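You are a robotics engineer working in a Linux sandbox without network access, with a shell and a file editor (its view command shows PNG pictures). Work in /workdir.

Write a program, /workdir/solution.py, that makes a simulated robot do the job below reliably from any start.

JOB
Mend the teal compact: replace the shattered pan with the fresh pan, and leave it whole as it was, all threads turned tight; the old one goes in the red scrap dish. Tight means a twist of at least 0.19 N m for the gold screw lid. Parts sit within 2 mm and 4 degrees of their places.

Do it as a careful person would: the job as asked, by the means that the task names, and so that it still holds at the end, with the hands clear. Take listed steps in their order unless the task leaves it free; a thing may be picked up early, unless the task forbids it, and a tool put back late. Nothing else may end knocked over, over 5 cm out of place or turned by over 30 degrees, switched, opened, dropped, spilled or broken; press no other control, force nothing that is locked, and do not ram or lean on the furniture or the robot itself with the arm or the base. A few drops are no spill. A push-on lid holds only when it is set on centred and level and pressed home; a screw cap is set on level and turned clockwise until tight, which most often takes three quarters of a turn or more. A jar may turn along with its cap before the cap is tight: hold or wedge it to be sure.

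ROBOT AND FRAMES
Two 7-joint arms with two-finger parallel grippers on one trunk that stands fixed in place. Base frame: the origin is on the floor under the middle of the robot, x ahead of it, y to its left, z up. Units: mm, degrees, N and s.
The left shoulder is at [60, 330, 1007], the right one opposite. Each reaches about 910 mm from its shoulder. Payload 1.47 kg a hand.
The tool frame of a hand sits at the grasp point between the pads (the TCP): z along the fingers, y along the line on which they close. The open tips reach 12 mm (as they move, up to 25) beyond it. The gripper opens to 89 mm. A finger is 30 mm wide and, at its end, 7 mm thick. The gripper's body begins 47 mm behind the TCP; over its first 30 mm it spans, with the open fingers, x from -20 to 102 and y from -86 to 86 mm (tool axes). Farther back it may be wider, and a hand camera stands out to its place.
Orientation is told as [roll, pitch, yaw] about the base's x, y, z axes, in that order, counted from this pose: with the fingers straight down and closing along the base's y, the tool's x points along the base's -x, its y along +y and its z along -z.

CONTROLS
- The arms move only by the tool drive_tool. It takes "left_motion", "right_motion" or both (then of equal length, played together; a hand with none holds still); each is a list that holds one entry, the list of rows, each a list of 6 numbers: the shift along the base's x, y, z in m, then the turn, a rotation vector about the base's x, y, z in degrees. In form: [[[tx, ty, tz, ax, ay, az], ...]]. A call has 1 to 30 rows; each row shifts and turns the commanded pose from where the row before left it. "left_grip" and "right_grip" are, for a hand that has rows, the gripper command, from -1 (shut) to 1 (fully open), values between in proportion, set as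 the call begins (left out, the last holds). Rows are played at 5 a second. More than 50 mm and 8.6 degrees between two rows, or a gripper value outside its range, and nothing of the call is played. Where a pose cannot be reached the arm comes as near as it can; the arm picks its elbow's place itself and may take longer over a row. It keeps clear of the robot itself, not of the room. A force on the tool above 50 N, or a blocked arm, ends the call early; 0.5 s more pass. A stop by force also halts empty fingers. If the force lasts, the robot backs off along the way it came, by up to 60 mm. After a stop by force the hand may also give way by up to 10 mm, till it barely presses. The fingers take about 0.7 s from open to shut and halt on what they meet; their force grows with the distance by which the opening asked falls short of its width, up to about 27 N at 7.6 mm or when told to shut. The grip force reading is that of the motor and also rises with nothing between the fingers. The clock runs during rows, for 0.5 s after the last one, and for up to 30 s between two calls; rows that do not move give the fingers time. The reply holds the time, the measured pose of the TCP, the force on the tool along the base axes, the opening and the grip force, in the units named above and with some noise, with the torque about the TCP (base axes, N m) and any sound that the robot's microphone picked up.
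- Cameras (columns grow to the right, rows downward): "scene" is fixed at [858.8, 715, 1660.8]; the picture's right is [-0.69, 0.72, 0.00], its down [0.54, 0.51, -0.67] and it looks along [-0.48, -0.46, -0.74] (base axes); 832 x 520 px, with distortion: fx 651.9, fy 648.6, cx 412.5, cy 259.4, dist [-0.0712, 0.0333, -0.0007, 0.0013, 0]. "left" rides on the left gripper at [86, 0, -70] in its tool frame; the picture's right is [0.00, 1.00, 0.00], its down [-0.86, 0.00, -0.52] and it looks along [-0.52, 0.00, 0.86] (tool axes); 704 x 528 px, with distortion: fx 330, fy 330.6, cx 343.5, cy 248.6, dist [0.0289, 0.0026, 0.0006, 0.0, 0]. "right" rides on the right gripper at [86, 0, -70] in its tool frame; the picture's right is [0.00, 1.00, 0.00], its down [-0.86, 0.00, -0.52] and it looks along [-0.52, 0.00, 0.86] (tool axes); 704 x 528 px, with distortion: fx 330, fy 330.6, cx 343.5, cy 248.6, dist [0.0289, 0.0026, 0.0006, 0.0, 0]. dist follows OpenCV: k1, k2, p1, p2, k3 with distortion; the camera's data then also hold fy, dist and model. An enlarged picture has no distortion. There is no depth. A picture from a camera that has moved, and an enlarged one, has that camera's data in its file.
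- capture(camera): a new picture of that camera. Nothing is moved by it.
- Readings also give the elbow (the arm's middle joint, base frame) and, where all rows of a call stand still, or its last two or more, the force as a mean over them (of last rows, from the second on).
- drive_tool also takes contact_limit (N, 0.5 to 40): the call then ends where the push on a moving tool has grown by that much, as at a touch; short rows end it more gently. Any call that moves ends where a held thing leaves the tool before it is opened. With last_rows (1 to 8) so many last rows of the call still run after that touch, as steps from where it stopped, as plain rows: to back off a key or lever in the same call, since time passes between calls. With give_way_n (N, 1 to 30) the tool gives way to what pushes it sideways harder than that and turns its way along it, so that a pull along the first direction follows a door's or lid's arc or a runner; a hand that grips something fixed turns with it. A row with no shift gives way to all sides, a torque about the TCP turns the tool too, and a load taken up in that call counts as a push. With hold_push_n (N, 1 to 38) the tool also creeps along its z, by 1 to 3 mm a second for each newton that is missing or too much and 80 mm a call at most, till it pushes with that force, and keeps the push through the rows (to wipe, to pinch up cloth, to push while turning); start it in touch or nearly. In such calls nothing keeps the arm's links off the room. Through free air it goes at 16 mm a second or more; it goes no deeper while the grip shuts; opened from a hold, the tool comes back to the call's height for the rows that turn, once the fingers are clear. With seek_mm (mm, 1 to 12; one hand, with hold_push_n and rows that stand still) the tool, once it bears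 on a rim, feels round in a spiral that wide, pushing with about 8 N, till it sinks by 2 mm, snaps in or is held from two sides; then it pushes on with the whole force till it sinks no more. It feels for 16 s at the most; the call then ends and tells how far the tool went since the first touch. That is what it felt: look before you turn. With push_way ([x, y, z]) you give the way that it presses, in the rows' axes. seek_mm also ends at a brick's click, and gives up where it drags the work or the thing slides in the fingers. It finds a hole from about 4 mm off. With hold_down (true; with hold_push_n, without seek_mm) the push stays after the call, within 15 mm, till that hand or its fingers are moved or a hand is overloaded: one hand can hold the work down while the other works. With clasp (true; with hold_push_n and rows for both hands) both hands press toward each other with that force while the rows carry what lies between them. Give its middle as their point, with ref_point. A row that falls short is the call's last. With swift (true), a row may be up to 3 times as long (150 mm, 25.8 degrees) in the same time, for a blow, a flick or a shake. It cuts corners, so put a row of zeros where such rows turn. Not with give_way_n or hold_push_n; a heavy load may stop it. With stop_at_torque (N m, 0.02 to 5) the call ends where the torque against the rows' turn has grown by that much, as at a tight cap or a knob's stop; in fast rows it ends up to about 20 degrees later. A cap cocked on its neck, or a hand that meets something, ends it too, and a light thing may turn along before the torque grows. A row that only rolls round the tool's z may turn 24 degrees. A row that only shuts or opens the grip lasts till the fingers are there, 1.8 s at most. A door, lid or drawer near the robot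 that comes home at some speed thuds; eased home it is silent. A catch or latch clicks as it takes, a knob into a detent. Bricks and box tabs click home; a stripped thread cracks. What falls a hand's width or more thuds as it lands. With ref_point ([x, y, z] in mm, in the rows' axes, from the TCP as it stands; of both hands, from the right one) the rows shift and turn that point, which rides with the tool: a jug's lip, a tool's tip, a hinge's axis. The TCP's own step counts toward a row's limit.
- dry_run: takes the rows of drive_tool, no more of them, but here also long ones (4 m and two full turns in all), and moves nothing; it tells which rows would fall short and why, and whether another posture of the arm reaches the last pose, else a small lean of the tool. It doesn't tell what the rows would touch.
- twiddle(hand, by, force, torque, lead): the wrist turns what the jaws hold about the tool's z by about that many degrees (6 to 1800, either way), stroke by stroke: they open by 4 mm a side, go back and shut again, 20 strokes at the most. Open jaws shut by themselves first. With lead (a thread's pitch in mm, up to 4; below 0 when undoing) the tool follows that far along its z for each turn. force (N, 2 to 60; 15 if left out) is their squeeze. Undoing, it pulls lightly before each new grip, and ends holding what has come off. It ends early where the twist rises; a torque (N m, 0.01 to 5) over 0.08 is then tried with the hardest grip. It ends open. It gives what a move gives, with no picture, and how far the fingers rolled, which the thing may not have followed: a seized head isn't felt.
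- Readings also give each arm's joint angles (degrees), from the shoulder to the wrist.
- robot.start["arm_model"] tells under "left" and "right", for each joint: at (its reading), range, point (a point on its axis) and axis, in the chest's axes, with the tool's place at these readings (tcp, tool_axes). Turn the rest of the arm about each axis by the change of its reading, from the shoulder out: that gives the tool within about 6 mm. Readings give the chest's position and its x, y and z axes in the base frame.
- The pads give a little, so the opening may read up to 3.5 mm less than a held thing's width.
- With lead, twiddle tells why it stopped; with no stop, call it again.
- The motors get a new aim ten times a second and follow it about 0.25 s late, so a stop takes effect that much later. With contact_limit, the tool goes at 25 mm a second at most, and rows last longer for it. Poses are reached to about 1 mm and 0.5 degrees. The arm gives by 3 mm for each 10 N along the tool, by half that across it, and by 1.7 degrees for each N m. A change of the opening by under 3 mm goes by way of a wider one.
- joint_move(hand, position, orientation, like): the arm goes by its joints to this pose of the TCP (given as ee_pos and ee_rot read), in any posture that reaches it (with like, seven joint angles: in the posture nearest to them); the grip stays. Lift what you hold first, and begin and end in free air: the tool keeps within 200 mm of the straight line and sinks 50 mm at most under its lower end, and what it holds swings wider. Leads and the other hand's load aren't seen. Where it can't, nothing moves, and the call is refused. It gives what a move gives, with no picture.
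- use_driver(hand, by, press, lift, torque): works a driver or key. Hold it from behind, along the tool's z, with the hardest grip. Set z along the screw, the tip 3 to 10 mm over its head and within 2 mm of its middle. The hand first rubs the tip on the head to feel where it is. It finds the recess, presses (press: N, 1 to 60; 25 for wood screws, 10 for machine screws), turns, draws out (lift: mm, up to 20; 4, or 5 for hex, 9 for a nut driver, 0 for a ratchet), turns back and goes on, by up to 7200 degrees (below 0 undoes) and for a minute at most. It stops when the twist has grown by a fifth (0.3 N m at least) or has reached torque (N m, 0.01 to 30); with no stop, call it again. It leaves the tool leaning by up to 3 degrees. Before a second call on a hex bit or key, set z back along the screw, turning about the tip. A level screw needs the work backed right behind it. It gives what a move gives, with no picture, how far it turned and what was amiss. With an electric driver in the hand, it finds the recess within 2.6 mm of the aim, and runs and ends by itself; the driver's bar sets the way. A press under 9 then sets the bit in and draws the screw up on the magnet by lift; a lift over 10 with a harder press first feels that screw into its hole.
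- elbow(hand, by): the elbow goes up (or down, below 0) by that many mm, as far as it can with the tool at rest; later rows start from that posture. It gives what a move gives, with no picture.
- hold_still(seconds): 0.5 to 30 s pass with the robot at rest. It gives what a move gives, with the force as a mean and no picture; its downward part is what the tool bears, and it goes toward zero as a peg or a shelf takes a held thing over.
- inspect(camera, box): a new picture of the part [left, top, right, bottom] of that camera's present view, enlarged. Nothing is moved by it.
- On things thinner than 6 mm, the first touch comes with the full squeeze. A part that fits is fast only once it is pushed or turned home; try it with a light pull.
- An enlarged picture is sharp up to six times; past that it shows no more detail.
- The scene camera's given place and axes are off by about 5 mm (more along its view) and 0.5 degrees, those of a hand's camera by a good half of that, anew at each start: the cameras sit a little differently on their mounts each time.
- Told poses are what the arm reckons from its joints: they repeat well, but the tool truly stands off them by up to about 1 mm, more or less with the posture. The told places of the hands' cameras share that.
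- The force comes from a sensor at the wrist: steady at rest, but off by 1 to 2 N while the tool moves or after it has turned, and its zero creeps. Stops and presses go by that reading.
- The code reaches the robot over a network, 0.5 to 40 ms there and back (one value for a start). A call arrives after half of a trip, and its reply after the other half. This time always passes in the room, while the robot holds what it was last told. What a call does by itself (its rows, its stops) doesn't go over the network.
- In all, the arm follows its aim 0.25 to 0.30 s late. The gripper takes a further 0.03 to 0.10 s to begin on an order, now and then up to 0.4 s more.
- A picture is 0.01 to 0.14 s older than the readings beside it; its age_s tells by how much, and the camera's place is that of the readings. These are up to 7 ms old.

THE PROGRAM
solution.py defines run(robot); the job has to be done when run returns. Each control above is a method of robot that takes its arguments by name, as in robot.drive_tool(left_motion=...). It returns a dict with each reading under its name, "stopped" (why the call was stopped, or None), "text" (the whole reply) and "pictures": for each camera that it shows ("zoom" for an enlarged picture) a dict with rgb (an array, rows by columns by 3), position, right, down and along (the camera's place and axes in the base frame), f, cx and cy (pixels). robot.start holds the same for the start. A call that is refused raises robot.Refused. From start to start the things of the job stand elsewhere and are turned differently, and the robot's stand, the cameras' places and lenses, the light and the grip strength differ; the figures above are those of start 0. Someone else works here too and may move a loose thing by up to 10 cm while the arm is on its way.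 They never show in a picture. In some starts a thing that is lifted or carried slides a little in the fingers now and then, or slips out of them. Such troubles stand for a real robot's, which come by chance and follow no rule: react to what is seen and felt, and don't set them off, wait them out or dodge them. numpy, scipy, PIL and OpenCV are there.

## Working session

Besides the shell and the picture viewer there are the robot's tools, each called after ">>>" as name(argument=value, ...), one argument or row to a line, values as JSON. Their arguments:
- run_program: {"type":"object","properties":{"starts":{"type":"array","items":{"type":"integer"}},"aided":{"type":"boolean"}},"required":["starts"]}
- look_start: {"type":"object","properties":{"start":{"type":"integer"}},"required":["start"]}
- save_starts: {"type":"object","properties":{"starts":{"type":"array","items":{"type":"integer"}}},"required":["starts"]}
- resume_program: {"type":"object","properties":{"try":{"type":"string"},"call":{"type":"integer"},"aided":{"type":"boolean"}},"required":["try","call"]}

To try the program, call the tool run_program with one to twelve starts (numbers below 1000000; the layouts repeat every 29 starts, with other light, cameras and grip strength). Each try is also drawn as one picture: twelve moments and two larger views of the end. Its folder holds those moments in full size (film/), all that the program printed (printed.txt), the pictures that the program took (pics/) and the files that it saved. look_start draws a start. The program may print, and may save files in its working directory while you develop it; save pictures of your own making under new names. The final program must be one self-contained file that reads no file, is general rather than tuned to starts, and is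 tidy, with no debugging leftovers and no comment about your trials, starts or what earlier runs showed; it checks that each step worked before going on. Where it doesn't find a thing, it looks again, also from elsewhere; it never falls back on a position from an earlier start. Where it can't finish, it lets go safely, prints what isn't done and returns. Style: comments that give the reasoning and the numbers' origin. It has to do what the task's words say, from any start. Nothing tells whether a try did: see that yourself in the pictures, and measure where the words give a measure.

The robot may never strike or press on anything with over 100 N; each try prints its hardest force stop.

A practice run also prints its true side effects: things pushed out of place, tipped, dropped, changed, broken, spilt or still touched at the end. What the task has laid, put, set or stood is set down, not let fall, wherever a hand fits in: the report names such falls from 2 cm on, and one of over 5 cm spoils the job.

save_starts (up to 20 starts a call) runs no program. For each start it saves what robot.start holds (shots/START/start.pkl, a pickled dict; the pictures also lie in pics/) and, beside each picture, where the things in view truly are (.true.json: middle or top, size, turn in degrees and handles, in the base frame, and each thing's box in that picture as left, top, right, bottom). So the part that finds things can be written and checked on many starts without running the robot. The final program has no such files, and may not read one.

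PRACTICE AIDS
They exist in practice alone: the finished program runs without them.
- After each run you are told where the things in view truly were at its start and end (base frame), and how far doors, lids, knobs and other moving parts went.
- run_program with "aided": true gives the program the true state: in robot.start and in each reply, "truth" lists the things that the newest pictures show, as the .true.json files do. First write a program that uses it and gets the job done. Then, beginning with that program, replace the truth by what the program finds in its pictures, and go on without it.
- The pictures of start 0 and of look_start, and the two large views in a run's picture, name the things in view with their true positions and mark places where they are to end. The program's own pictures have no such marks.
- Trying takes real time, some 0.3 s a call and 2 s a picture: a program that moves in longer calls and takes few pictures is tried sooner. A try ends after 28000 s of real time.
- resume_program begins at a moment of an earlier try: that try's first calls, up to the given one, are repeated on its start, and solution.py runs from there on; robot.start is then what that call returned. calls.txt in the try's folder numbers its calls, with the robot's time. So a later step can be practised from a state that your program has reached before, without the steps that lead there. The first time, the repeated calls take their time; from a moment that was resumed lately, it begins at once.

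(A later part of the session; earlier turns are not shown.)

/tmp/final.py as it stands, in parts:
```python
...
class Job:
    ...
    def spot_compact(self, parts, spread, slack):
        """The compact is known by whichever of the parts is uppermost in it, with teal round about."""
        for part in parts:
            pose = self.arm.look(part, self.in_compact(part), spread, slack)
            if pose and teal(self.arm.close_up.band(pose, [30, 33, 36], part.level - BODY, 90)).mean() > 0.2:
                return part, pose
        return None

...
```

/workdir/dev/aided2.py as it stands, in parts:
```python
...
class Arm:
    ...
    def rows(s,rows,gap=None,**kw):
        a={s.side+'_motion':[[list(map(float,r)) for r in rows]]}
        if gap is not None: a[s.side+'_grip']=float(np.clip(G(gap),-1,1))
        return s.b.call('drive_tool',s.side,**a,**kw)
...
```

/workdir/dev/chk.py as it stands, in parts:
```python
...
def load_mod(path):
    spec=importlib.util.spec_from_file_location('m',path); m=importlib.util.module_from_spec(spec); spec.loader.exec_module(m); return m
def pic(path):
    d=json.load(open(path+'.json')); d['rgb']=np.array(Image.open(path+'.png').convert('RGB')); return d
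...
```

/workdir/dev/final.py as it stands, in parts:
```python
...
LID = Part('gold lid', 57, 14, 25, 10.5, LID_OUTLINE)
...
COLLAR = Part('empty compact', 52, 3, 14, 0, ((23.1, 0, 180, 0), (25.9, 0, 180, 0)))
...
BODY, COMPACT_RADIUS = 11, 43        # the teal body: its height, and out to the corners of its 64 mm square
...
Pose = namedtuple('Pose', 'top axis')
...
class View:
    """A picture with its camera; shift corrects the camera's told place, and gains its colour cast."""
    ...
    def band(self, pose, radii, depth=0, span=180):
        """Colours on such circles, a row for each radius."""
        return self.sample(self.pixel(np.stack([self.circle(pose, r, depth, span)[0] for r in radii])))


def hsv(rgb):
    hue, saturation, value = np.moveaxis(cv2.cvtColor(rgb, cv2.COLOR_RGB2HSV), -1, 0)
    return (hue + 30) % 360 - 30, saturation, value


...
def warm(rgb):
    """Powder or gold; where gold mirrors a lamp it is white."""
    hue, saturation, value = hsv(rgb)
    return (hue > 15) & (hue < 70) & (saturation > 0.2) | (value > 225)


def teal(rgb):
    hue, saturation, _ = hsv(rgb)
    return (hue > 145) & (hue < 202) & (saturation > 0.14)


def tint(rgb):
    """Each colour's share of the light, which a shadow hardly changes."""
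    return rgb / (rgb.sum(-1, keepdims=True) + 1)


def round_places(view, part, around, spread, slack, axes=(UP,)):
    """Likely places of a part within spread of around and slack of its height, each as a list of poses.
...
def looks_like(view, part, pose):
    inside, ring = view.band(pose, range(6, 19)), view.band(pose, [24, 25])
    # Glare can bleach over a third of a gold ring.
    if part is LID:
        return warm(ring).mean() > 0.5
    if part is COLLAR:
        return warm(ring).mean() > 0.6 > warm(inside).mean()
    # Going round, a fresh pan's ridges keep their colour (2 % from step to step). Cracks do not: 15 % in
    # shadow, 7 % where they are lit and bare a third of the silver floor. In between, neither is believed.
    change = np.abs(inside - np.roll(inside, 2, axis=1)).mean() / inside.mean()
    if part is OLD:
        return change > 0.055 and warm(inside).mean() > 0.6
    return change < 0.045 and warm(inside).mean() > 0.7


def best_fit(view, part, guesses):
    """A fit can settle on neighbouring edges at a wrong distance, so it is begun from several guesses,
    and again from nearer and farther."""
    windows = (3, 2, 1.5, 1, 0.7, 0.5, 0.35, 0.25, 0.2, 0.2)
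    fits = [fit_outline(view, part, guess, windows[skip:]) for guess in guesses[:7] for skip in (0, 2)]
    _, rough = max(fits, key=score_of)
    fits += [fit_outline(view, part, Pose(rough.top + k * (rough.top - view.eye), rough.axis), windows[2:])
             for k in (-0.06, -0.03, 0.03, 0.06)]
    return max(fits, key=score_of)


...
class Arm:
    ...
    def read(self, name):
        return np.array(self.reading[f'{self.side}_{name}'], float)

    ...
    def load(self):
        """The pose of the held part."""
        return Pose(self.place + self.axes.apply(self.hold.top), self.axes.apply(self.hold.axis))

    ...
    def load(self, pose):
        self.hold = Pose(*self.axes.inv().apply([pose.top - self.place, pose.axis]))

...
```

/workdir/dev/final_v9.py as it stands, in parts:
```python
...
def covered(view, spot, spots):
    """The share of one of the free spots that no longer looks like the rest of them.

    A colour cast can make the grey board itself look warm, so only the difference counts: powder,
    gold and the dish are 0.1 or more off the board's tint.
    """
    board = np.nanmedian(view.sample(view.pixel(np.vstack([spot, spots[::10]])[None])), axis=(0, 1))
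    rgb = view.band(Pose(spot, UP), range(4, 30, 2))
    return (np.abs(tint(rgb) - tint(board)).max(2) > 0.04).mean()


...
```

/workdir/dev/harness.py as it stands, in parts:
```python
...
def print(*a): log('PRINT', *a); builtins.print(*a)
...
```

```bash
cd /workdir; grep -n -E "LOOK|FELT|PRINT" runs/058_start715482/log.txt | head -14 | cut -c1-170; sed -n '/feel_height/p' runs/058_start715482/log.txt | head -8 | cut -c1-220; echo; n=$(grep -n "PRINT While" runs/058_start331876/log.txt | cut -d: -f1); sed -n "$((n-14)),$((n+22))p" runs/058_start331876/log.txt | cut -c1-250; grep -n -E "LOOK|FELT" runs/058_start331876/log.txt | head -9 | cut -c1-170
```

```text
5:  LOOK r gold lid [629.3  50.7 784.2] tilt 0.2 err [ 1.3  0.7 -8.8] q [0.87] mount [0. 0. 0.]
8:  LOOK r gold lid [628.6  47.7 784.5] tilt 0.2 err [ 0.6 -2.3 -8.5] q [0.81] mount [0. 0. 0.]
11:  LOOK r gold lid [626.7  49.4 784.5] tilt 0.0 err [-1.3 -0.6 -8.5] q [0.87] mount [0. 0. 0.]
14:  LOOK r gold lid [628.2  51.7 784.5] tilt 0.2 err [ 0.2  1.7 -8.5] q [0.87] mount [0. 0. 0.]
21:  FELT right gold lid board 767.6 droop 0.0
24:  LOOK r fresh pan [629.4 165.3 783.6] tilt 0.7 err [ 1.4  0.3 -1.4] q [0.86, 0.94] mount [ 1.7  0.9 -8.1]
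26:  LOOK r gold lid [628.5  50.  793.1] tilt 0.2 err [ 0.5 -0.   0.1] q [0.85] mount [ 1.7  0.9 -8.1]
45:  LOOK r gold lid [539.2  34.3 808.6] tilt 0.2 err [ 0.2 -0.7  0.6] q [0.86] mount [ 1.7  0.9 -8.1]
54:  LOOK r gold lid [538.1  34.  781.6] tilt 0.2 err [ 0.1 -0.  -0.4] q [0.87] mount [ 1.7  0.9 -8.1]
57:  LOOK r shattered pan None err None q [0.5, 0.5, 0.51, 0.25, 0.25, 0.2] mount [ 1.7  0.9 -8.1]
59:  LOOK r shattered pan [628.6  49.7 787.9] tilt 0.2 err [ 0.6 -0.3 -1.1] q [0.96] mount [ 1.7  0.9 -8.1]
61:  LOOK r shattered pan [628.   49.7 789.3] tilt 0.2 err [-0.  -0.3  0.3] q [0.9] mount [ 1.7  0.9 -8.1]
70:  LOOK r shattered pan [617.9 -76.4 803.2] tilt 0.5 err [-0.1  0.6 -0.8] q [0.79] mount [ 1.7  0.9 -8.1]
78:  LOOK r shattered pan [617.5 -76.4 781.5] tilt 0.2 err [ 0.5 -0.4 -0.5] q [0.87] mount [ 1.7  0.9 -8.1]
15 r feel_height/feel_height/hover 28.6 [628.5, 48.9, 825.8] [0.0, 0.1, -145.9] F [0.3, 0.3, 0.9] T -0.11 gap 42.4  
16 r calibrate/feel_height/feel_height 29.4 [628.3, 50.2, 823.8] [0.0, 0.0, -146.1] F [0.2, 0.5, 0.4] T -0.11 gap 42.4  
17 r feel_height/feel_down/rise 32.1 [628.2, 50.1, 816.4] [0.0, 0.0, -146.1] F [0.0, 0.0, 1.0] T 0.0 gap 42.8  stopped in row 11 (right hand): the force on the tool changed by as much as was asked; the commanded pose now
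18 r feel_height/feel_down/rise 33.3 [628.1, 50.1, 816.4] [0.0, 0.0, -146.1] F [0.0, -0.6, 0.7] T 0.0 gap 42.8  stopped in row 4 (right hand): the force on the tool changed by as much as was asked; the commanded pose now
19 r feel_height/feel_height/rise 34.3 [627.7, 50.4, 841.9] [0.2, -0.2, -146.1] F [0.1, -0.3, 0.0] T 0.01 gap 42.4  
111 l feel_height/feel_height/hover 138.4 [627.8, 51.6, 834.6] [0.2, -0.1, 154.0] F [-2.8, -1.4, 0.9] T 0.08 gap 56.8  
112 l calibrate/feel_height/feel_height 139.3 [628.4, 49.2, 815.3] [0.1, 0.0, 153.8] F [-3.1, -0.9, 0.6] T 0.09 gap 56.8  
113 l feel_height/feel_down/rise 143.4 [628.3, 50.0, 799.8] [0.0, 0.0, 153.8] F [0.2, 0.0, 0.4] T 0.0 gap 56.8  stopped in row 18 (left hand): the force on the tool changed by as much as was asked; the commanded pose now

112 l seat_fresh_pan/set_down/come_down 139.8 [679.5, 98.3, 811.8] [-0.1, -0.1, 94.7] F [0.1, -0.1, -0.5] T 0.0 gap 43.9 ['fresh [679.0, 98.0, 790.0] y-90.0 t2'] 
113 l set_down/feel_down/rise 141.7 [679.3, 98.4, 806.9] [0.0, -0.1, 94.7] F [-0.5, 0.3, 0.1] T 0.0 gap 43.9 ['fresh [679.0, 99.0, 785.0] y-90.0 t2'] stopped in row 7 (left hand): the force on the tool changed by as much as was asked; the commanded p
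114 l set_down/feel_down/rise 143.1 [679.4, 98.6, 806.6] [0.0, -0.1, 94.7] F [-0.3, 0.1, 0.5] T 0.0 gap 43.9 ['fresh [679.0, 99.0, 785.0] y-90.0 t3'] stopped in row 4 (left hand): the force on the tool changed by as much as was asked; the commanded p
115 l let_go/release/set_gap 144.0 [679.4, 98.6, 806.6] [0.0, -0.1, 94.7] F [0.2, -0.2, 0.1] T 0.0 gap 57.5 ['fresh [679.0, 99.0, 784.0] y-90.0 t0'] 
116 l seat_fresh_pan/let_go/rise 144.9 [679.3, 98.1, 831.6] [-0.1, -0.1, 94.7] F [-0.3, -0.1, 0.1] T 0.0 gap 57.5  
117 l locate/hover 145.6 [680.3, 98.7, 830.2] [0.0, -0.1, 94.7] F [0.4, 0.0, -0.2] T -0.01 gap 57.5  
  LOOK l fresh pan [680.   99.3 786.7] tilt 3.6 err [ 1.   0.3 -2.3] q [0.57, 0.46] mount [-0.9  3.3  1.7]
120 l pick_up/locate/hover 148.7 [680.0, 99.1, 829.6] [0.0, 0.0, 114.8] F [0.5, -0.1, 0.0] T -0.01 gap 57.5  
  LOOK l fresh pan [677.3 102.7 781.7] tilt 3.1 err [-1.7  3.7 -7.3] q [0.61, 0.44] mount [-0.9  3.3  1.7]
123 l seat_fresh_pan/pick_up/close_in 151.4 [677.6, 102.6, 829.3] [0.0, 0.0, 114.7] F [0.2, 0.1, -0.2] T -0.01 gap 57.5  
124 l pick_up/close_in/come_down 153.7 [677.1, 102.8, 803.4] [0.0, -0.1, 114.7] F [0.2, 0.0, 0.1] T 0.0 gap 57.5  
125 l pick_up/close_in/come_down 154.9 [677.5, 102.7, 800.1] [0.0, 0.0, 114.7] F [-0.2, -0.2, 0.3] T 0.0 gap 57.5  stopped in row 2 (left hand): the force on the tool changed by as much as was asked; the commanded pose now lies on the row's line, as 
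126 l close_in/grip/set_gap 156.6 [677.5, 102.5, 801.6] [0.0, 0.0, 114.7] F [-0.1, -0.1, 2.1] T 0.03 gap 51.3  
127 l close_in/grip/set_gap 157.5 [677.4, 102.6, 800.4] [0.0, 0.0, 114.7] F [0.1, -0.1, -0.3] T -0.01 gap 58.0  
PRINT While trying to set the fresh pan into the compact: the fingers did not close on the fresh pan (opening 51 mm).
128 l locate/hover/rise 158.4 [677.5, 102.9, 823.3] [-0.1, 0.0, 114.7] F [-0.6, 0.1, 0.0] T 0.01 gap 58.0  
129 l locate/hover 159.2 [677.7, 102.9, 823.7] [0.0, 0.0, 114.7] F [-0.3, 0.0, -0.1] T 0.0 gap 58.0  
  LOOK l fresh pan [677.3 102.8 781.2] tilt 2.9 err [-1.7  3.8 -7.8] q [0.6, 0.41] mount [-0.9  3.3  1.7]
132 l pick_up/locate/hover 162.2 [677.5, 102.6, 823.5] [0.0, 0.0, 134.6] F [-0.2, -0.4, -0.1] T -0.01 gap 58.0  
  LOOK l fresh pan [679.6  99.1 788.4] tilt 0.1 err [ 0.6  0.1 -0.6] q [0.75] mount [-0.9  3.3  1.7]
135 l locate/hover/rise 163.5 [677.2, 102.8, 830.7] [0.0, 0.0, 134.5] F [-0.1, -0.5, 0.1] T 0.0 gap 58.0  
136 l pick_up/locate/hover 164.4 [679.7, 98.4, 829.9] [0.1, 0.1, 149.7] F [0.1, -0.1, 0.1] T -0.02 gap 58.0  
  LOOK l fresh pan [679.7  98.8 788.5] tilt 0.2 err [ 0.7 -0.2 -0.5] q [0.71] mount [-0.9  3.3  1.7]
139 l seat_fresh_pan/pick_up/close_in 165.7 [679.7, 98.8, 829.9] [0.1, 0.1, 149.6] F [0.0, -0.4, -0.1] T -0.01 gap 58.0  
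140 l pick_up/close_in/come_down 167.7 [679.6, 99.1, 811.7] [0.1, 0.1, 149.6] F [-0.2, 0.0, 0.1] T 0.01 gap 58.0  
141 l pick_up/close_in/come_down 168.6 [679.6, 98.9, 806.2] [0.1, 0.0, 149.6] F [0.0, 0.1, 0.1] T -0.01 gap 58.0  
142 l close_in/grip/set_gap 170.1 [679.5, 98.8, 806.5] [-0.3, -0.3, 149.6] F [0.2, 0.0, -0.1] T 0.0 gap 43.7  
143 l pick_up/lift/rise 171.2 [679.9, 98.8, 821.7] [-0.3, -0.2, 149.5] F [0.3, 0.1, -0.3] T -0.01 gap 43.7 ['fresh [679.0, 99.0, 799.0] y-91.0 t0'] 
144 l sight_compact/stop_short_of/carry 172.3 [627.8, 129.3, 822.4] [0.2, -0.3, 149.5] F [0.3, 0.2, 0.0] T 0.0 gap 43.7 ['fresh [627.0, 129.0, 800.0] y-91.0 t1'] 
146 inspect ['fresh [627.0, 130.0, 800.0] y-91.0 t1']
  LOOK l empty compact [680.1  98.8 781.6] tilt 0.5 err [ 1.1 -0.2 -0.4] q [0.81] mount [-0.9  3.3  1.7]
147 l seat_fresh_pan/set_down/carry 173.8 [679.7, 98.8, 820.9] [0.1, 0.2, 149.5] F [0.0, 0.1, -0.3] T 0.0 gap 43.7 ['fresh [679.0, 99.0, 798.0] y-91.0 t1'] 
149 inspect ['fresh [679.0, 99.0, 799.0] y-91.0 t1']
  LOOK l fresh pan [679.5  98.7 803.1] tilt 0.5 err [ 0.5 -0.3 -0.9] q [0.71] mount [-0.9  3.3  1.7]
150 l seat_fresh_pan/set_down/come_down 175.2 [680.9, 99.6, 815.8] [0.1, 0.3, 149.5] F [-0.1, 0.0, -0.3] T 0.0 gap 43.7 ['fresh [680.0, 100.0, 793.0] y-91.0 t1'] 
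151 l seat_fresh_pan/set_down/come_down 176.2 [680.5, 98.2, 811.2] [-0.3, -0.3, 149.6] F [0.1, 0.1, -0.3] T 0.0 gap 43.7 ['fresh [680.0, 98.0, 789.0] y-91.0 t0'] 
152 l set_down/feel_down/rise 177.5 [680.7, 98.7, 808.2] [-0.3, -0.3, 149.6] F [-0.3, 0.0, -0.2] T 0.0 gap 43.7 ['fresh [680.0, 99.0, 786.0] y-91.0 t0'] stopped in row 4 (left hand): the force on the tool changed by as much as was asked; the commande
5:  LOOK r gold lid [680.9 101.1 791.5] tilt 0.2 err [ 2.9  1.1 -1.5] q [0.74] mount [0. 0. 0.]
10:  LOOK l gold lid [676.4 101.1 794.5] tilt 0.2 err [-1.6  1.1  1.5] q [0.84] mount [0. 0. 0.]
13:  LOOK l gold lid [681.  102.  794.2] tilt 0.1 err [3.  2.  1.2] q [0.86] mount [0. 0. 0.]
16:  LOOK l gold lid [681.8  97.1 793.9] tilt 0.5 err [ 3.8 -2.9  0.9] q [0.83] mount [0. 0. 0.]
23:  FELT left gold lid board 767.5 droop 0.0
26:  LOOK l fresh pan None err None q [0.87, 0.73, 0.21, 0.2] mount [-0.9  3.3  1.7]
28:  LOOK l fresh pan [679.4 213.9 794.7] tilt 1.8 err [ 1.4 -1.1  9.7] q [0.63, 0.62, 0.56, 0.56] mount [-0.9  3.3  1.7]
30:  LOOK l gold lid [678.9  99.2 792.6] tilt 0.3 err [ 0.9 -0.8 -0.4] q [0.83] mount [-0.9  3.3  1.7]
48:  LOOK l gold lid [593.8 127.9 808. ] tilt 0.6 err [ 1.8 -1.1 -0. ] q [0.88] mount [-0.9  3.3  1.7]
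```

```bash
cd /workdir; cat > dev/t23.py <<'E'
import sys, glob, json, pickle, re, numpy as np, collections
sys.path.insert(0,'dev')
from chk import load_mod, pic
from multiprocessing import Pool
import cv2; cv2.setNumThreads(1)
S=load_mod('dev/final.py'); rows=pickle.load(open('dev/casts.pkl','rb'))
plan={'214788':(1.05,1,0.95),'1111':(1.07,0.96,0.97),'610009':(0.86,0.8,0.72),'715482':(0.95,1,1.06),'331876':(1.1,1.17,1.25),'309122':(1.25,1.17,1.1),'202':(0.74,0.82,0.84),'2007':(1.04,1.07,0.92)}
def one(f):
    d,n=f.rsplit('/',1); n=int(n[:3]); st=d.split('start')[1].split('/')[0]
    w=glob.glob(f'{d}/{n-1:03d}_*.json')
    if not w or 'zoom' in w[0]: return None
    side=w[0].split('_')[-1][:-5]
    if (st,side) not in rows: return None
    g=np.array(plan[st]); b=rows[st,side]*g; gains=b.max()/b
    out={}
    for name in ('raw','gain','clip'):
        Vs=[]
        for p in (pic(w[0][:-5]),pic(f)):
            rgb=np.clip(p['rgb']*g,0,255).round()
            if name!='raw': rgb=rgb*gains
            if name=='clip': rgb=np.minimum(rgb,255)
            Vs.append(S.View(dict(p,rgb=rgb)))
        V,Z=Vs; h,ww=Z.rgb.shape[:2]
        ray=np.array([(ww/2-Z.middle[0])/Z.focal[0],(h/2-Z.middle[1])/Z.focal[1],1])@Z.axes
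        c=Z.eye+ray*(789-Z.eye[2])/ray[2]
        pl=S.round_places(V,S.FRESH,c,30,12)
        if not pl: return None
        sh,pose=S.best_fit(Z,S.FRESH,pl[0]); out[name]=(sh,pose.top,S.looks_like(Z,S.FRESH,pose),S.looks_like(Z,S.OLD,pose),S.looks_like(Z,S.LID,pose))
    return f,out
fs=[f[:-5] for f in sorted(glob.glob('runs/05[78]*/pics/*_zoom.json'))]
with Pool(2) as p: R=[r for r in p.map(one,fs,chunksize=5) if r]
pickle.dump(R,open('dev/t23.pkl','wb'))
R=[(f,o) for f,o in R if max(v[0] for v in o.values())>0.68 and any(v[2] or v[3] for v in o.values())]
print(len(R),'pan views')
for k in ('raw','gain','clip'):
    bad=[f[5:] for f,o in R if np.linalg.norm(o[k][1]-max(o.values(),key=lambda v:v[0])[1])>2]
    rej=[f[5:] for f,o in R if f[5:] not in bad and not (o[k][2] or o[k][3])]
    print(k,'mean share %.3f'%np.mean([o[k][0] for f,o in R]),'wrong',bad,'rejected',rej)
E
OMP_NUM_THREADS=1 OPENBLAS_NUM_THREADS=1 timeout 570 python3 dev/t23.py
```

```text
164 pan views
raw mean share 0.850 wrong ['057_start331876/pics/032_zoom'] rejected []
gain mean share 0.831 wrong ['057_start331876/pics/032_zoom', '058_start331876/pics/145_zoom'] rejected ['057_start1111/pics/029_zoom', '057_start1111/pics/089_zoom', '057_start1111/pics/099_zoom', '058_start1111/pics/029_zoom', '058_start1111/pics/089_zoom', '058_start1111/pics/099_zoom']
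clip mean share 0.853 wrong [] rejected ['057_start1111/pics/029_zoom', '057_start1111/pics/089_zoom', '057_start1111/pics/099_zoom', '057_start331876/pics/219_zoom', '058_start1111/pics/029_zoom', '058_start1111/pics/089_zoom', '058_start1111/pics/099_zoom', '058_start331876/pics/032_zoom', '058_start331876/pics/237_zoom']
```

```bash
cd /workdir; cmp solution.py dev/final.py && echo "solution = final"; python3 - <<'E'
s=open('dev/final_v9.py').read()
def rep(a,b):
    global s
    assert s.count(a)==1,(s.count(a),a)
    s=s.replace(a,b)
rep('''    if part is LID:
        return warm(ring).mean() > 0.8
    if part is COLLAR:
        return warm(ring).mean() > 0.7 > warm(inside).mean()
''','''    # Glare can bleach over a third of a gold ring.
    if part is LID:
        return warm(ring).mean() > 0.5
    if part is COLLAR:
        return warm(ring).mean() > 0.6 > warm(inside).mean()
''')
rep('''def best_fit(view, part, guesses):''','''def stands_on_teal(view, part, pose):
    """Whether the compact's body shows round a part.

    A pale teal is near grey, so the camera's colour cast is taken out first. It shows just beyond the
    body, where board, frame and fingers are all neutral; held to a sixth, the red dish cannot pass for one.
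    """
    body = view.band(pose, [30, 33, 36], part.level - BODY, 90)
    beyond = view.band(pose, range(46, 60, 2), part.level)
    cast = np.clip(3 * np.nanmedian(tint(beyond), axis=(0, 1)), 5 / 6, 7 / 6)
    return teal(body / cast).mean() > 0.2


def best_fit(view, part, guesses):''')
rep('''            if pose and teal(self.arm.close_up.band(pose, [30, 33, 36], part.level - BODY, 90)).mean() > 0.2:
''','''            if pose and stands_on_teal(self.arm.close_up, part, pose):
''')
rep('''    A colour cast can make the grey board itself look warm, so only the difference counts: powder,
    gold and the dish are 0.1 or more off the board's tint.
''','''    A colour cast can make the grey board itself look warm, so only the difference in tint counts: that
    is 0.01 on bare board, and 0.1 or more on powder, gold and the dish.
''')
open('dev/final.py','w').write(s)
E
cat > dev/t24.py <<'E'
import sys,glob,pickle,numpy as np
sys.path.insert(0,'dev')
from chk import load_mod,pic
S=load_mod('dev/final.py')
plan={'214788':(1.05,1,0.95),'1111':(1.07,0.96,0.97),'610009':(0.86,0.8,0.72),'715482':(0.95,1,1.06),'331876':(1.1,1.17,1.25),'309122':(1.25,1.17,1.1),'202':(0.74,0.82,0.84),'2007':(1.04,1.07,0.92)}
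def red(rgb,lo,hi,least):
    h,s,v=S.hsv(rgb); return (h>lo)&(h<hi)&(s>least)&(v>45)
for f,o in pickle.load(open('dev/t23.pkl','rb')):
    sh,top,fresh,old,_=o['raw']
    if not(old and sh>0.6): continue
    st=f.split('start')[1].split('/')[0]; p=pic(f); Z=S.View(dict(p,rgb=np.clip(p['rgb']*np.array(plan[st]),0,255).round())); pose=S.Pose(top,S.UP)
    b=[Z.band(pose,[23,24,25],d) for d in (0,10)]
    r=[float((red(b[0],*k)|red(b[1],*k)).mean()) for k in ((-15,11,.2),(-25,11,.2),(-25,14,.2),(-25,11,.15))]
    if top[2]<792 and 0.15<r[2] and r[0]<0.95:
        h,s,v=S.hsv(b[0]); print(f[5:],np.round(top),np.round(r,2),'hue',np.round(np.nanpercentile(h,[5,50,95])),'sat',np.round(np.nanpercentile(s,[5,50]),2))
E
python3 dev/t24.py; sed -n '/is_in_dish\|LOOK l shattered/p' runs/057_start331876/log.txt | cut -c1-120 | head
```

```text
solution = final
057_start331876/pics/107_zoom [672. -26. 783.] [0.71 1.   1.   1.  ] hue [-18. -11.   1.] sat [0.34 0.43]
057_start331876/pics/109_zoom [672. -26. 783.] [0.73 1.   1.   1.  ] hue [-18. -11.   1.] sat [0.34 0.44]
057_start331876/pics/115_zoom [671. -23. 783.] [0.91 1.   1.   1.  ] hue [-16. -10.   1.] sat [0.36 0.44]
058_start2007/pics/102_zoom [667. -29. 777.] [0.4  0.4  0.73 0.4 ] hue [ 7. 12. 15.] sat [0.54 0.6 ]
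058_start2007/pics/104_zoom [667. -29. 777.] [0.39 0.39 0.75 0.39] hue [ 7. 13. 15.] sat [0.54 0.6 ]
058_start2007/pics/183_zoom [671. -31. 777.] [0.49 0.49 1.   0.49] hue [10. 11. 13.] sat [0.58 0.63]
058_start2007/pics/185_zoom [671. -31. 777.] [0.49 0.49 1.   0.49] hue [10. 11. 13.] sat [0.58 0.63]
058_start331876/pics/109_zoom [670. -26. 783.] [0.68 1.   1.   1.  ] hue [-19. -11.   1.] sat [0.33 0.43]
058_start331876/pics/111_zoom [670. -26. 783.] [0.68 1.   1.   1.  ] hue [-19. -11.   1.] sat [0.33 0.43]
  LOOK l shattered pan [680.2  99.2 788.6] tilt 0.4 err [ 1.2  0.2 -0.4] q [0.78] mount [-0.9  3.2  1.7]
  LOOK l shattered pan [669.4 -23.3 803.9] tilt 0.7 err [ 1.4  0.7 -1.1] q [0.74] mount [-0.9  3.2  1.7]
  LOOK l shattered pan [668.4 -24.4 781.2] tilt 0.3 err [ 1.4 -0.4 -0.8] q [0.77] mount [-0.9  3.2  1.7]
  LOOK l shattered pan [667.9 -24.4 781.4] tilt 0.2 err [ 0.9 -0.4 -0.6] q [0.81] mount [-0.9  3.2  1.7]
  LOOK l shattered pan [669.8 -25.2 802.9] tilt 0.9 err [-0.2 -0.2 -1.1] q [0.75] mount [-0.9  3.2  1.7]
  LOOK l shattered pan [671.6 -26.  781.3] tilt 0.2 err [ 0.6  0.  -0.7] q [0.85] mount [-0.9  3.2  1.7]
  LOOK l shattered pan [673.  -26.1 780.9] tilt 1.5 err [ 2.  -0.1 -1.1] q [0.95] mount [-0.9  3.2  1.7]
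```

```bash
cd /workdir && ls -la dev | head -80 && wc -l dev/final.py && cat dev/harness.py && cat dev/build.sh && cat dev/f_cast.py
```

```text
total 58892
drwxr-xr-x 2 agent agent     4096 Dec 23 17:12 .
drwxr-xr-x 7 agent agent     4096 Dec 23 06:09 ..
-rw-r--r-- 1 agent agent     8801 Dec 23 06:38 aided1.py
-rw-r--r-- 1 agent agent     8923 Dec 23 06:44 aided2.py
-rwxr-xr-x 1 agent agent      149 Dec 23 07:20 build.sh
-rw-r--r-- 1 agent agent     9437 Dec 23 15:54 casts.pkl
-rw-r--r-- 1 agent agent     1454 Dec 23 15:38 chk.py
-rw-r--r-- 1 agent agent      793 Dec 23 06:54 data.py
-rw-r--r-- 1 agent agent     1101 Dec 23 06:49 dist.py
-rw-r--r-- 1 agent agent      272 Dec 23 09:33 ed.py
-rw-r--r-- 1 agent agent      660 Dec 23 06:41 ev.py
-rw-r--r-- 1 agent agent      657 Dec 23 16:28 f_cast.py
-rw-r--r-- 1 agent agent      733 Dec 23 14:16 f_drop.py
-rw-r--r-- 1 agent agent     1445 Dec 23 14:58 f_misc.py
-rw-r--r-- 1 agent agent    52476 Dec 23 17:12 final.py
-rw-r--r-- 1 agent agent    44955 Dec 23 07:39 final_v1.py
-rw-r--r-- 1 agent agent    52621 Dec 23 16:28 final_v10.py
-rw-r--r-- 1 agent agent    48827 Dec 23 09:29 final_v2.py
-rw-r--r-- 1 agent agent    49572 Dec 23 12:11 final_v3.py
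-rw-r--r-- 1 agent agent    49561 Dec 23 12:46 final_v4.py
-rw-r--r-- 1 agent agent    49729 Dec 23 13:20 final_v5.py
-rw-r--r-- 1 agent agent    51138 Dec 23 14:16 final_v6.py
-rw-r--r-- 1 agent agent    51148 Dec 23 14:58 final_v7.py
-rw-r--r-- 1 agent agent    51291 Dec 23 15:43 final_v8.py
-rw-r--r-- 1 agent agent    51887 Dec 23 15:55 final_v9.py
-rw-r--r-- 1 agent agent     3110 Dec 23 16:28 harness.py
-rw-r--r-- 1 agent agent     1236 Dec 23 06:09 lib0.py
-rw-r--r-- 1 agent agent  2511084 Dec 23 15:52 m214788.png
-rw-r--r-- 1 agent agent  1633051 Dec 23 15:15 m610005.png
-rw-r--r-- 1 agent agent  1658141 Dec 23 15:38 m715482.png
-rw-r--r-- 1 agent agent  2304120 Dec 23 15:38 m862745.png
-rw-r--r-- 1 agent agent  1182025 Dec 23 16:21 mcast.png
-rw-r--r-- 1 agent agent      274 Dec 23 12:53 mk.sh
-rw-r--r-- 1 agent agent      710 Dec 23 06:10 mont.py
-rw-r--r-- 1 agent agent      815 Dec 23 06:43 show.py
-rwxr-xr-x 1 agent agent      138 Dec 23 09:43 sumlog.sh
-rw-r--r-- 1 agent agent     1035 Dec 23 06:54 t1.py
-rw-r--r-- 1 agent agent     1357 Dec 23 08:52 t10.py
-rw-r--r-- 1 agent agent      782 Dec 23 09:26 t11.py
-rw-r--r-- 1 agent agent     2158 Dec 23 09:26 t12.py
-rw-r--r-- 1 agent agent      789 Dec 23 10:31 t13.py
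-rw-r--r-- 1 agent agent     1124 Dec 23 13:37 t14.py
-rw-r--r-- 1 agent agent     1144 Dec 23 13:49 t15.py
-rw-r--r-- 1 agent agent      646 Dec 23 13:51 t16.py
-rw-r--r-- 1 agent agent 30348627 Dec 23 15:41 t17.pkl
-rw-r--r-- 1 agent agent     1093 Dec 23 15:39 t17.py
-rw-r--r-- 1 agent agent 18088812 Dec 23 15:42 t18.pkl
-rw-r--r-- 1 agent agent  1492557 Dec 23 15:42 t18.png
-rw-r--r-- 1 agent agent      925 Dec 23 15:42 t18.py
-rw-r--r-- 1 agent agent     1741 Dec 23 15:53 t19.py
-rw-r--r-- 1 agent agent     2165 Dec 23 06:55 t2.py
-rw-r--r-- 1 agent agent     1219 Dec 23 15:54 t20.py
-rw-r--r-- 1 agent agent     1836 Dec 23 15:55 t21.py
-rw-r--r-- 1 agent agent   132589 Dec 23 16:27 t22.pkl
-rw-r--r-- 1 agent agent     1682 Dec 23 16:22 t22.py
-rw-r--r-- 1 agent agent   132342 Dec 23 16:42 t23.pkl
-rw-r--r-- 1 agent agent     2079 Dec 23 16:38 t23.py
-rw-r--r-- 1 agent agent     1034 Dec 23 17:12 t24.py
-rw-r--r-- 1 agent agent     1544 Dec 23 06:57 t3.py
-rw-r--r-- 1 agent agent     2695 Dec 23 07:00 t4.py
-rw-r--r-- 1 agent agent     1296 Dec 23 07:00 t5.py
-rw-r--r-- 1 agent agent      652 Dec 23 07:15 t6.py
-rw-r--r-- 1 agent agent      970 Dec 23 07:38 t7.py
-rw-r--r-- 1 agent agent     1753 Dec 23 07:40 t8.py
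-rw-r--r-- 1 agent agent     1930 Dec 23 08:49 t9.py
-rw-r--r-- 1 agent agent     6365 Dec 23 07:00 vis.py
-rw-r--r-- 1 agent agent     1688 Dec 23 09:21 x_acc.py
-rw-r--r-- 1 agent agent      659 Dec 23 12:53 x_give.py
-rw-r--r-- 1 agent agent      935 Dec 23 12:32 x_tight.py
1092 dev/final.py


# ======================= development harness (never part of the final program) =======================
import builtins, zlib, traceback
np.set_printoptions(suppress=True, precision=1, linewidth=200)
_LOG = []; _T = {}
_NM = {LID.name: ('gold screw lid', 7), OLD.name: ('shattered pan', 5), FRESH.name: ('fresh pan', 5), COLLAR.name: ('teal compact', 7)}
_KEEP = [v[0] for v in _NM.values()] + ['red scrap dish', 'small work board']
def log(*a): _LOG.append(' '.join(map(str, a)))
def print(*a): log('PRINT', *a); builtins.print(*a)
class _Proxy:
    def __init__(s, robot): s.r = robot; s.start = robot.start; s.Refused = robot.Refused; s.n = 0; s.note(robot.start)
    def note(s, r):
        ch = []
        for t in r.get('truth', []):
            if t['name'] in _KEEP:
                o = _T.get(t['name'])
                if o is None or o['centre'] != t['centre'] or o['tilt'] != t['tilt']: ch.append(f"{t['name'].split()[-2][:5]} {t['centre']} y{t['yaw']} t{t['tilt']}")
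                _T[t['name']] = t
        return ch
    def __getattr__(s, name):
        def call(**kw):
            s.n += 1
            r = getattr(s.r, name)(**kw); ch = s.note(r)
            side = kw.get('hand') or next((k.split('_')[0] for k in kw if k.endswith('_motion')), None)
            if side:
                f = [x.name for x in traceback.extract_stack()[-10:-1] if x.name not in ('follow', 'drive', 'shift', '<genexpr>', 'move', 'run', '_run', 'do', 'carry_out', 'attempt', '<lambda>', 'w')]
                log(s.n, side[0], '/'.join(f[-3:]), r['time_s'], r[side + '_ee_pos'], r[side + '_ee_rot'], 'F', r[side + '_ft_force'], 'T', r[side + '_torque'][2], 'gap', r[side + '_finger_gap'], ch or '', (r['stopped'] or '')[:150])
            elif ch: log(s.n, name, ch)
            return r
        return call
_look = Arm.look; _measure = measure; _fit = fit_outline; _Q = []
_best = best_fit
def best_fit(*a):
    q, p = _best(*a); _Q.append(round(float(q), 2))
    return q, p
def w(self, part, around, spread=30, slack=12):
    _Q.clear(); p = _look(self, part, around, spread, slack); t = _T.get(_NM[part.name][0])
    e = None if p is None or t is None else p.top - np.array(t['centre']) - [0, 0, _NM[part.name][1]]
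    log('  LOOK', self.side[0], part.name, None if p is None else f'{p.top} tilt {tilt(p):.1f}', 'err', e, 'q', _Q, 'mount', self.mount)
    return p
Arm.look = w
_spot = Job.spot_compact
def spot_compact(self, *a):
    r = _spot(self, *a)
    if r: log('  TEAL %.2f' % teal(self.arm.close_up.band(r[1], [30, 33, 36], r[0].level - BODY, 90)).mean(), r[0].name, 'gains', [round(float(g), 2) for g in self.arm.gains])
    return r
Job.spot_compact = spot_compact
_run = run
def run(robot):
    p = _Proxy(robot)
    key = zlib.crc32(repr(robot.start['left_ee_pos']).encode())
    if 'inject' in globals(): inject(p, key)
    try: _run(p)
    finally: open('log.txt', 'w').write('\n'.join(_LOG) + '\n')
_fh = Job.feel_height
def feel_height(self, up):
    _fh(self, up); log('  FELT', self.arm.side, up.name, 'board %.1f droop %.1f' % (self.board, self.arm.droop))
Job.feel_height = feel_height
#!/bin/sh
# build.sh [faultfile]: dev build with harness
cd /workdir; cat dev/final.py dev/harness.py $1 > solution.py; python3 -c "import solution"

GAINS = {(338, 185, 1134): (1.05, 1, 0.95), (311, 236, 1148): (1.07, 0.96, 0.97), (307, 242, 1148): (0.86, 0.8, 0.72), (327, 210, 1098): (0.95, 1, 1.06), (307, 246, 1136): (1.1, 1.17, 1.25), (369, 191, 1109): (1.25, 1.17, 1.1), (325, 216, 1138): (0.74, 0.82, 0.84), (291, 268, 1159): (1.04, 1.07, 0.92)}
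def inject(p, key):
    at = np.array(p.start['pictures']['left']['position'])
    g = np.array(GAINS[min(GAINS, key=lambda k: np.linalg.norm(at - k))]); log('FAULT gains', list(g))
    init = View.__init__
    def cast(self, picture, *a):
        init(self, dict(picture, rgb=np.clip(picture['rgb'] * g, 0, 255).round()), *a)
    View.__init__ = cast
```

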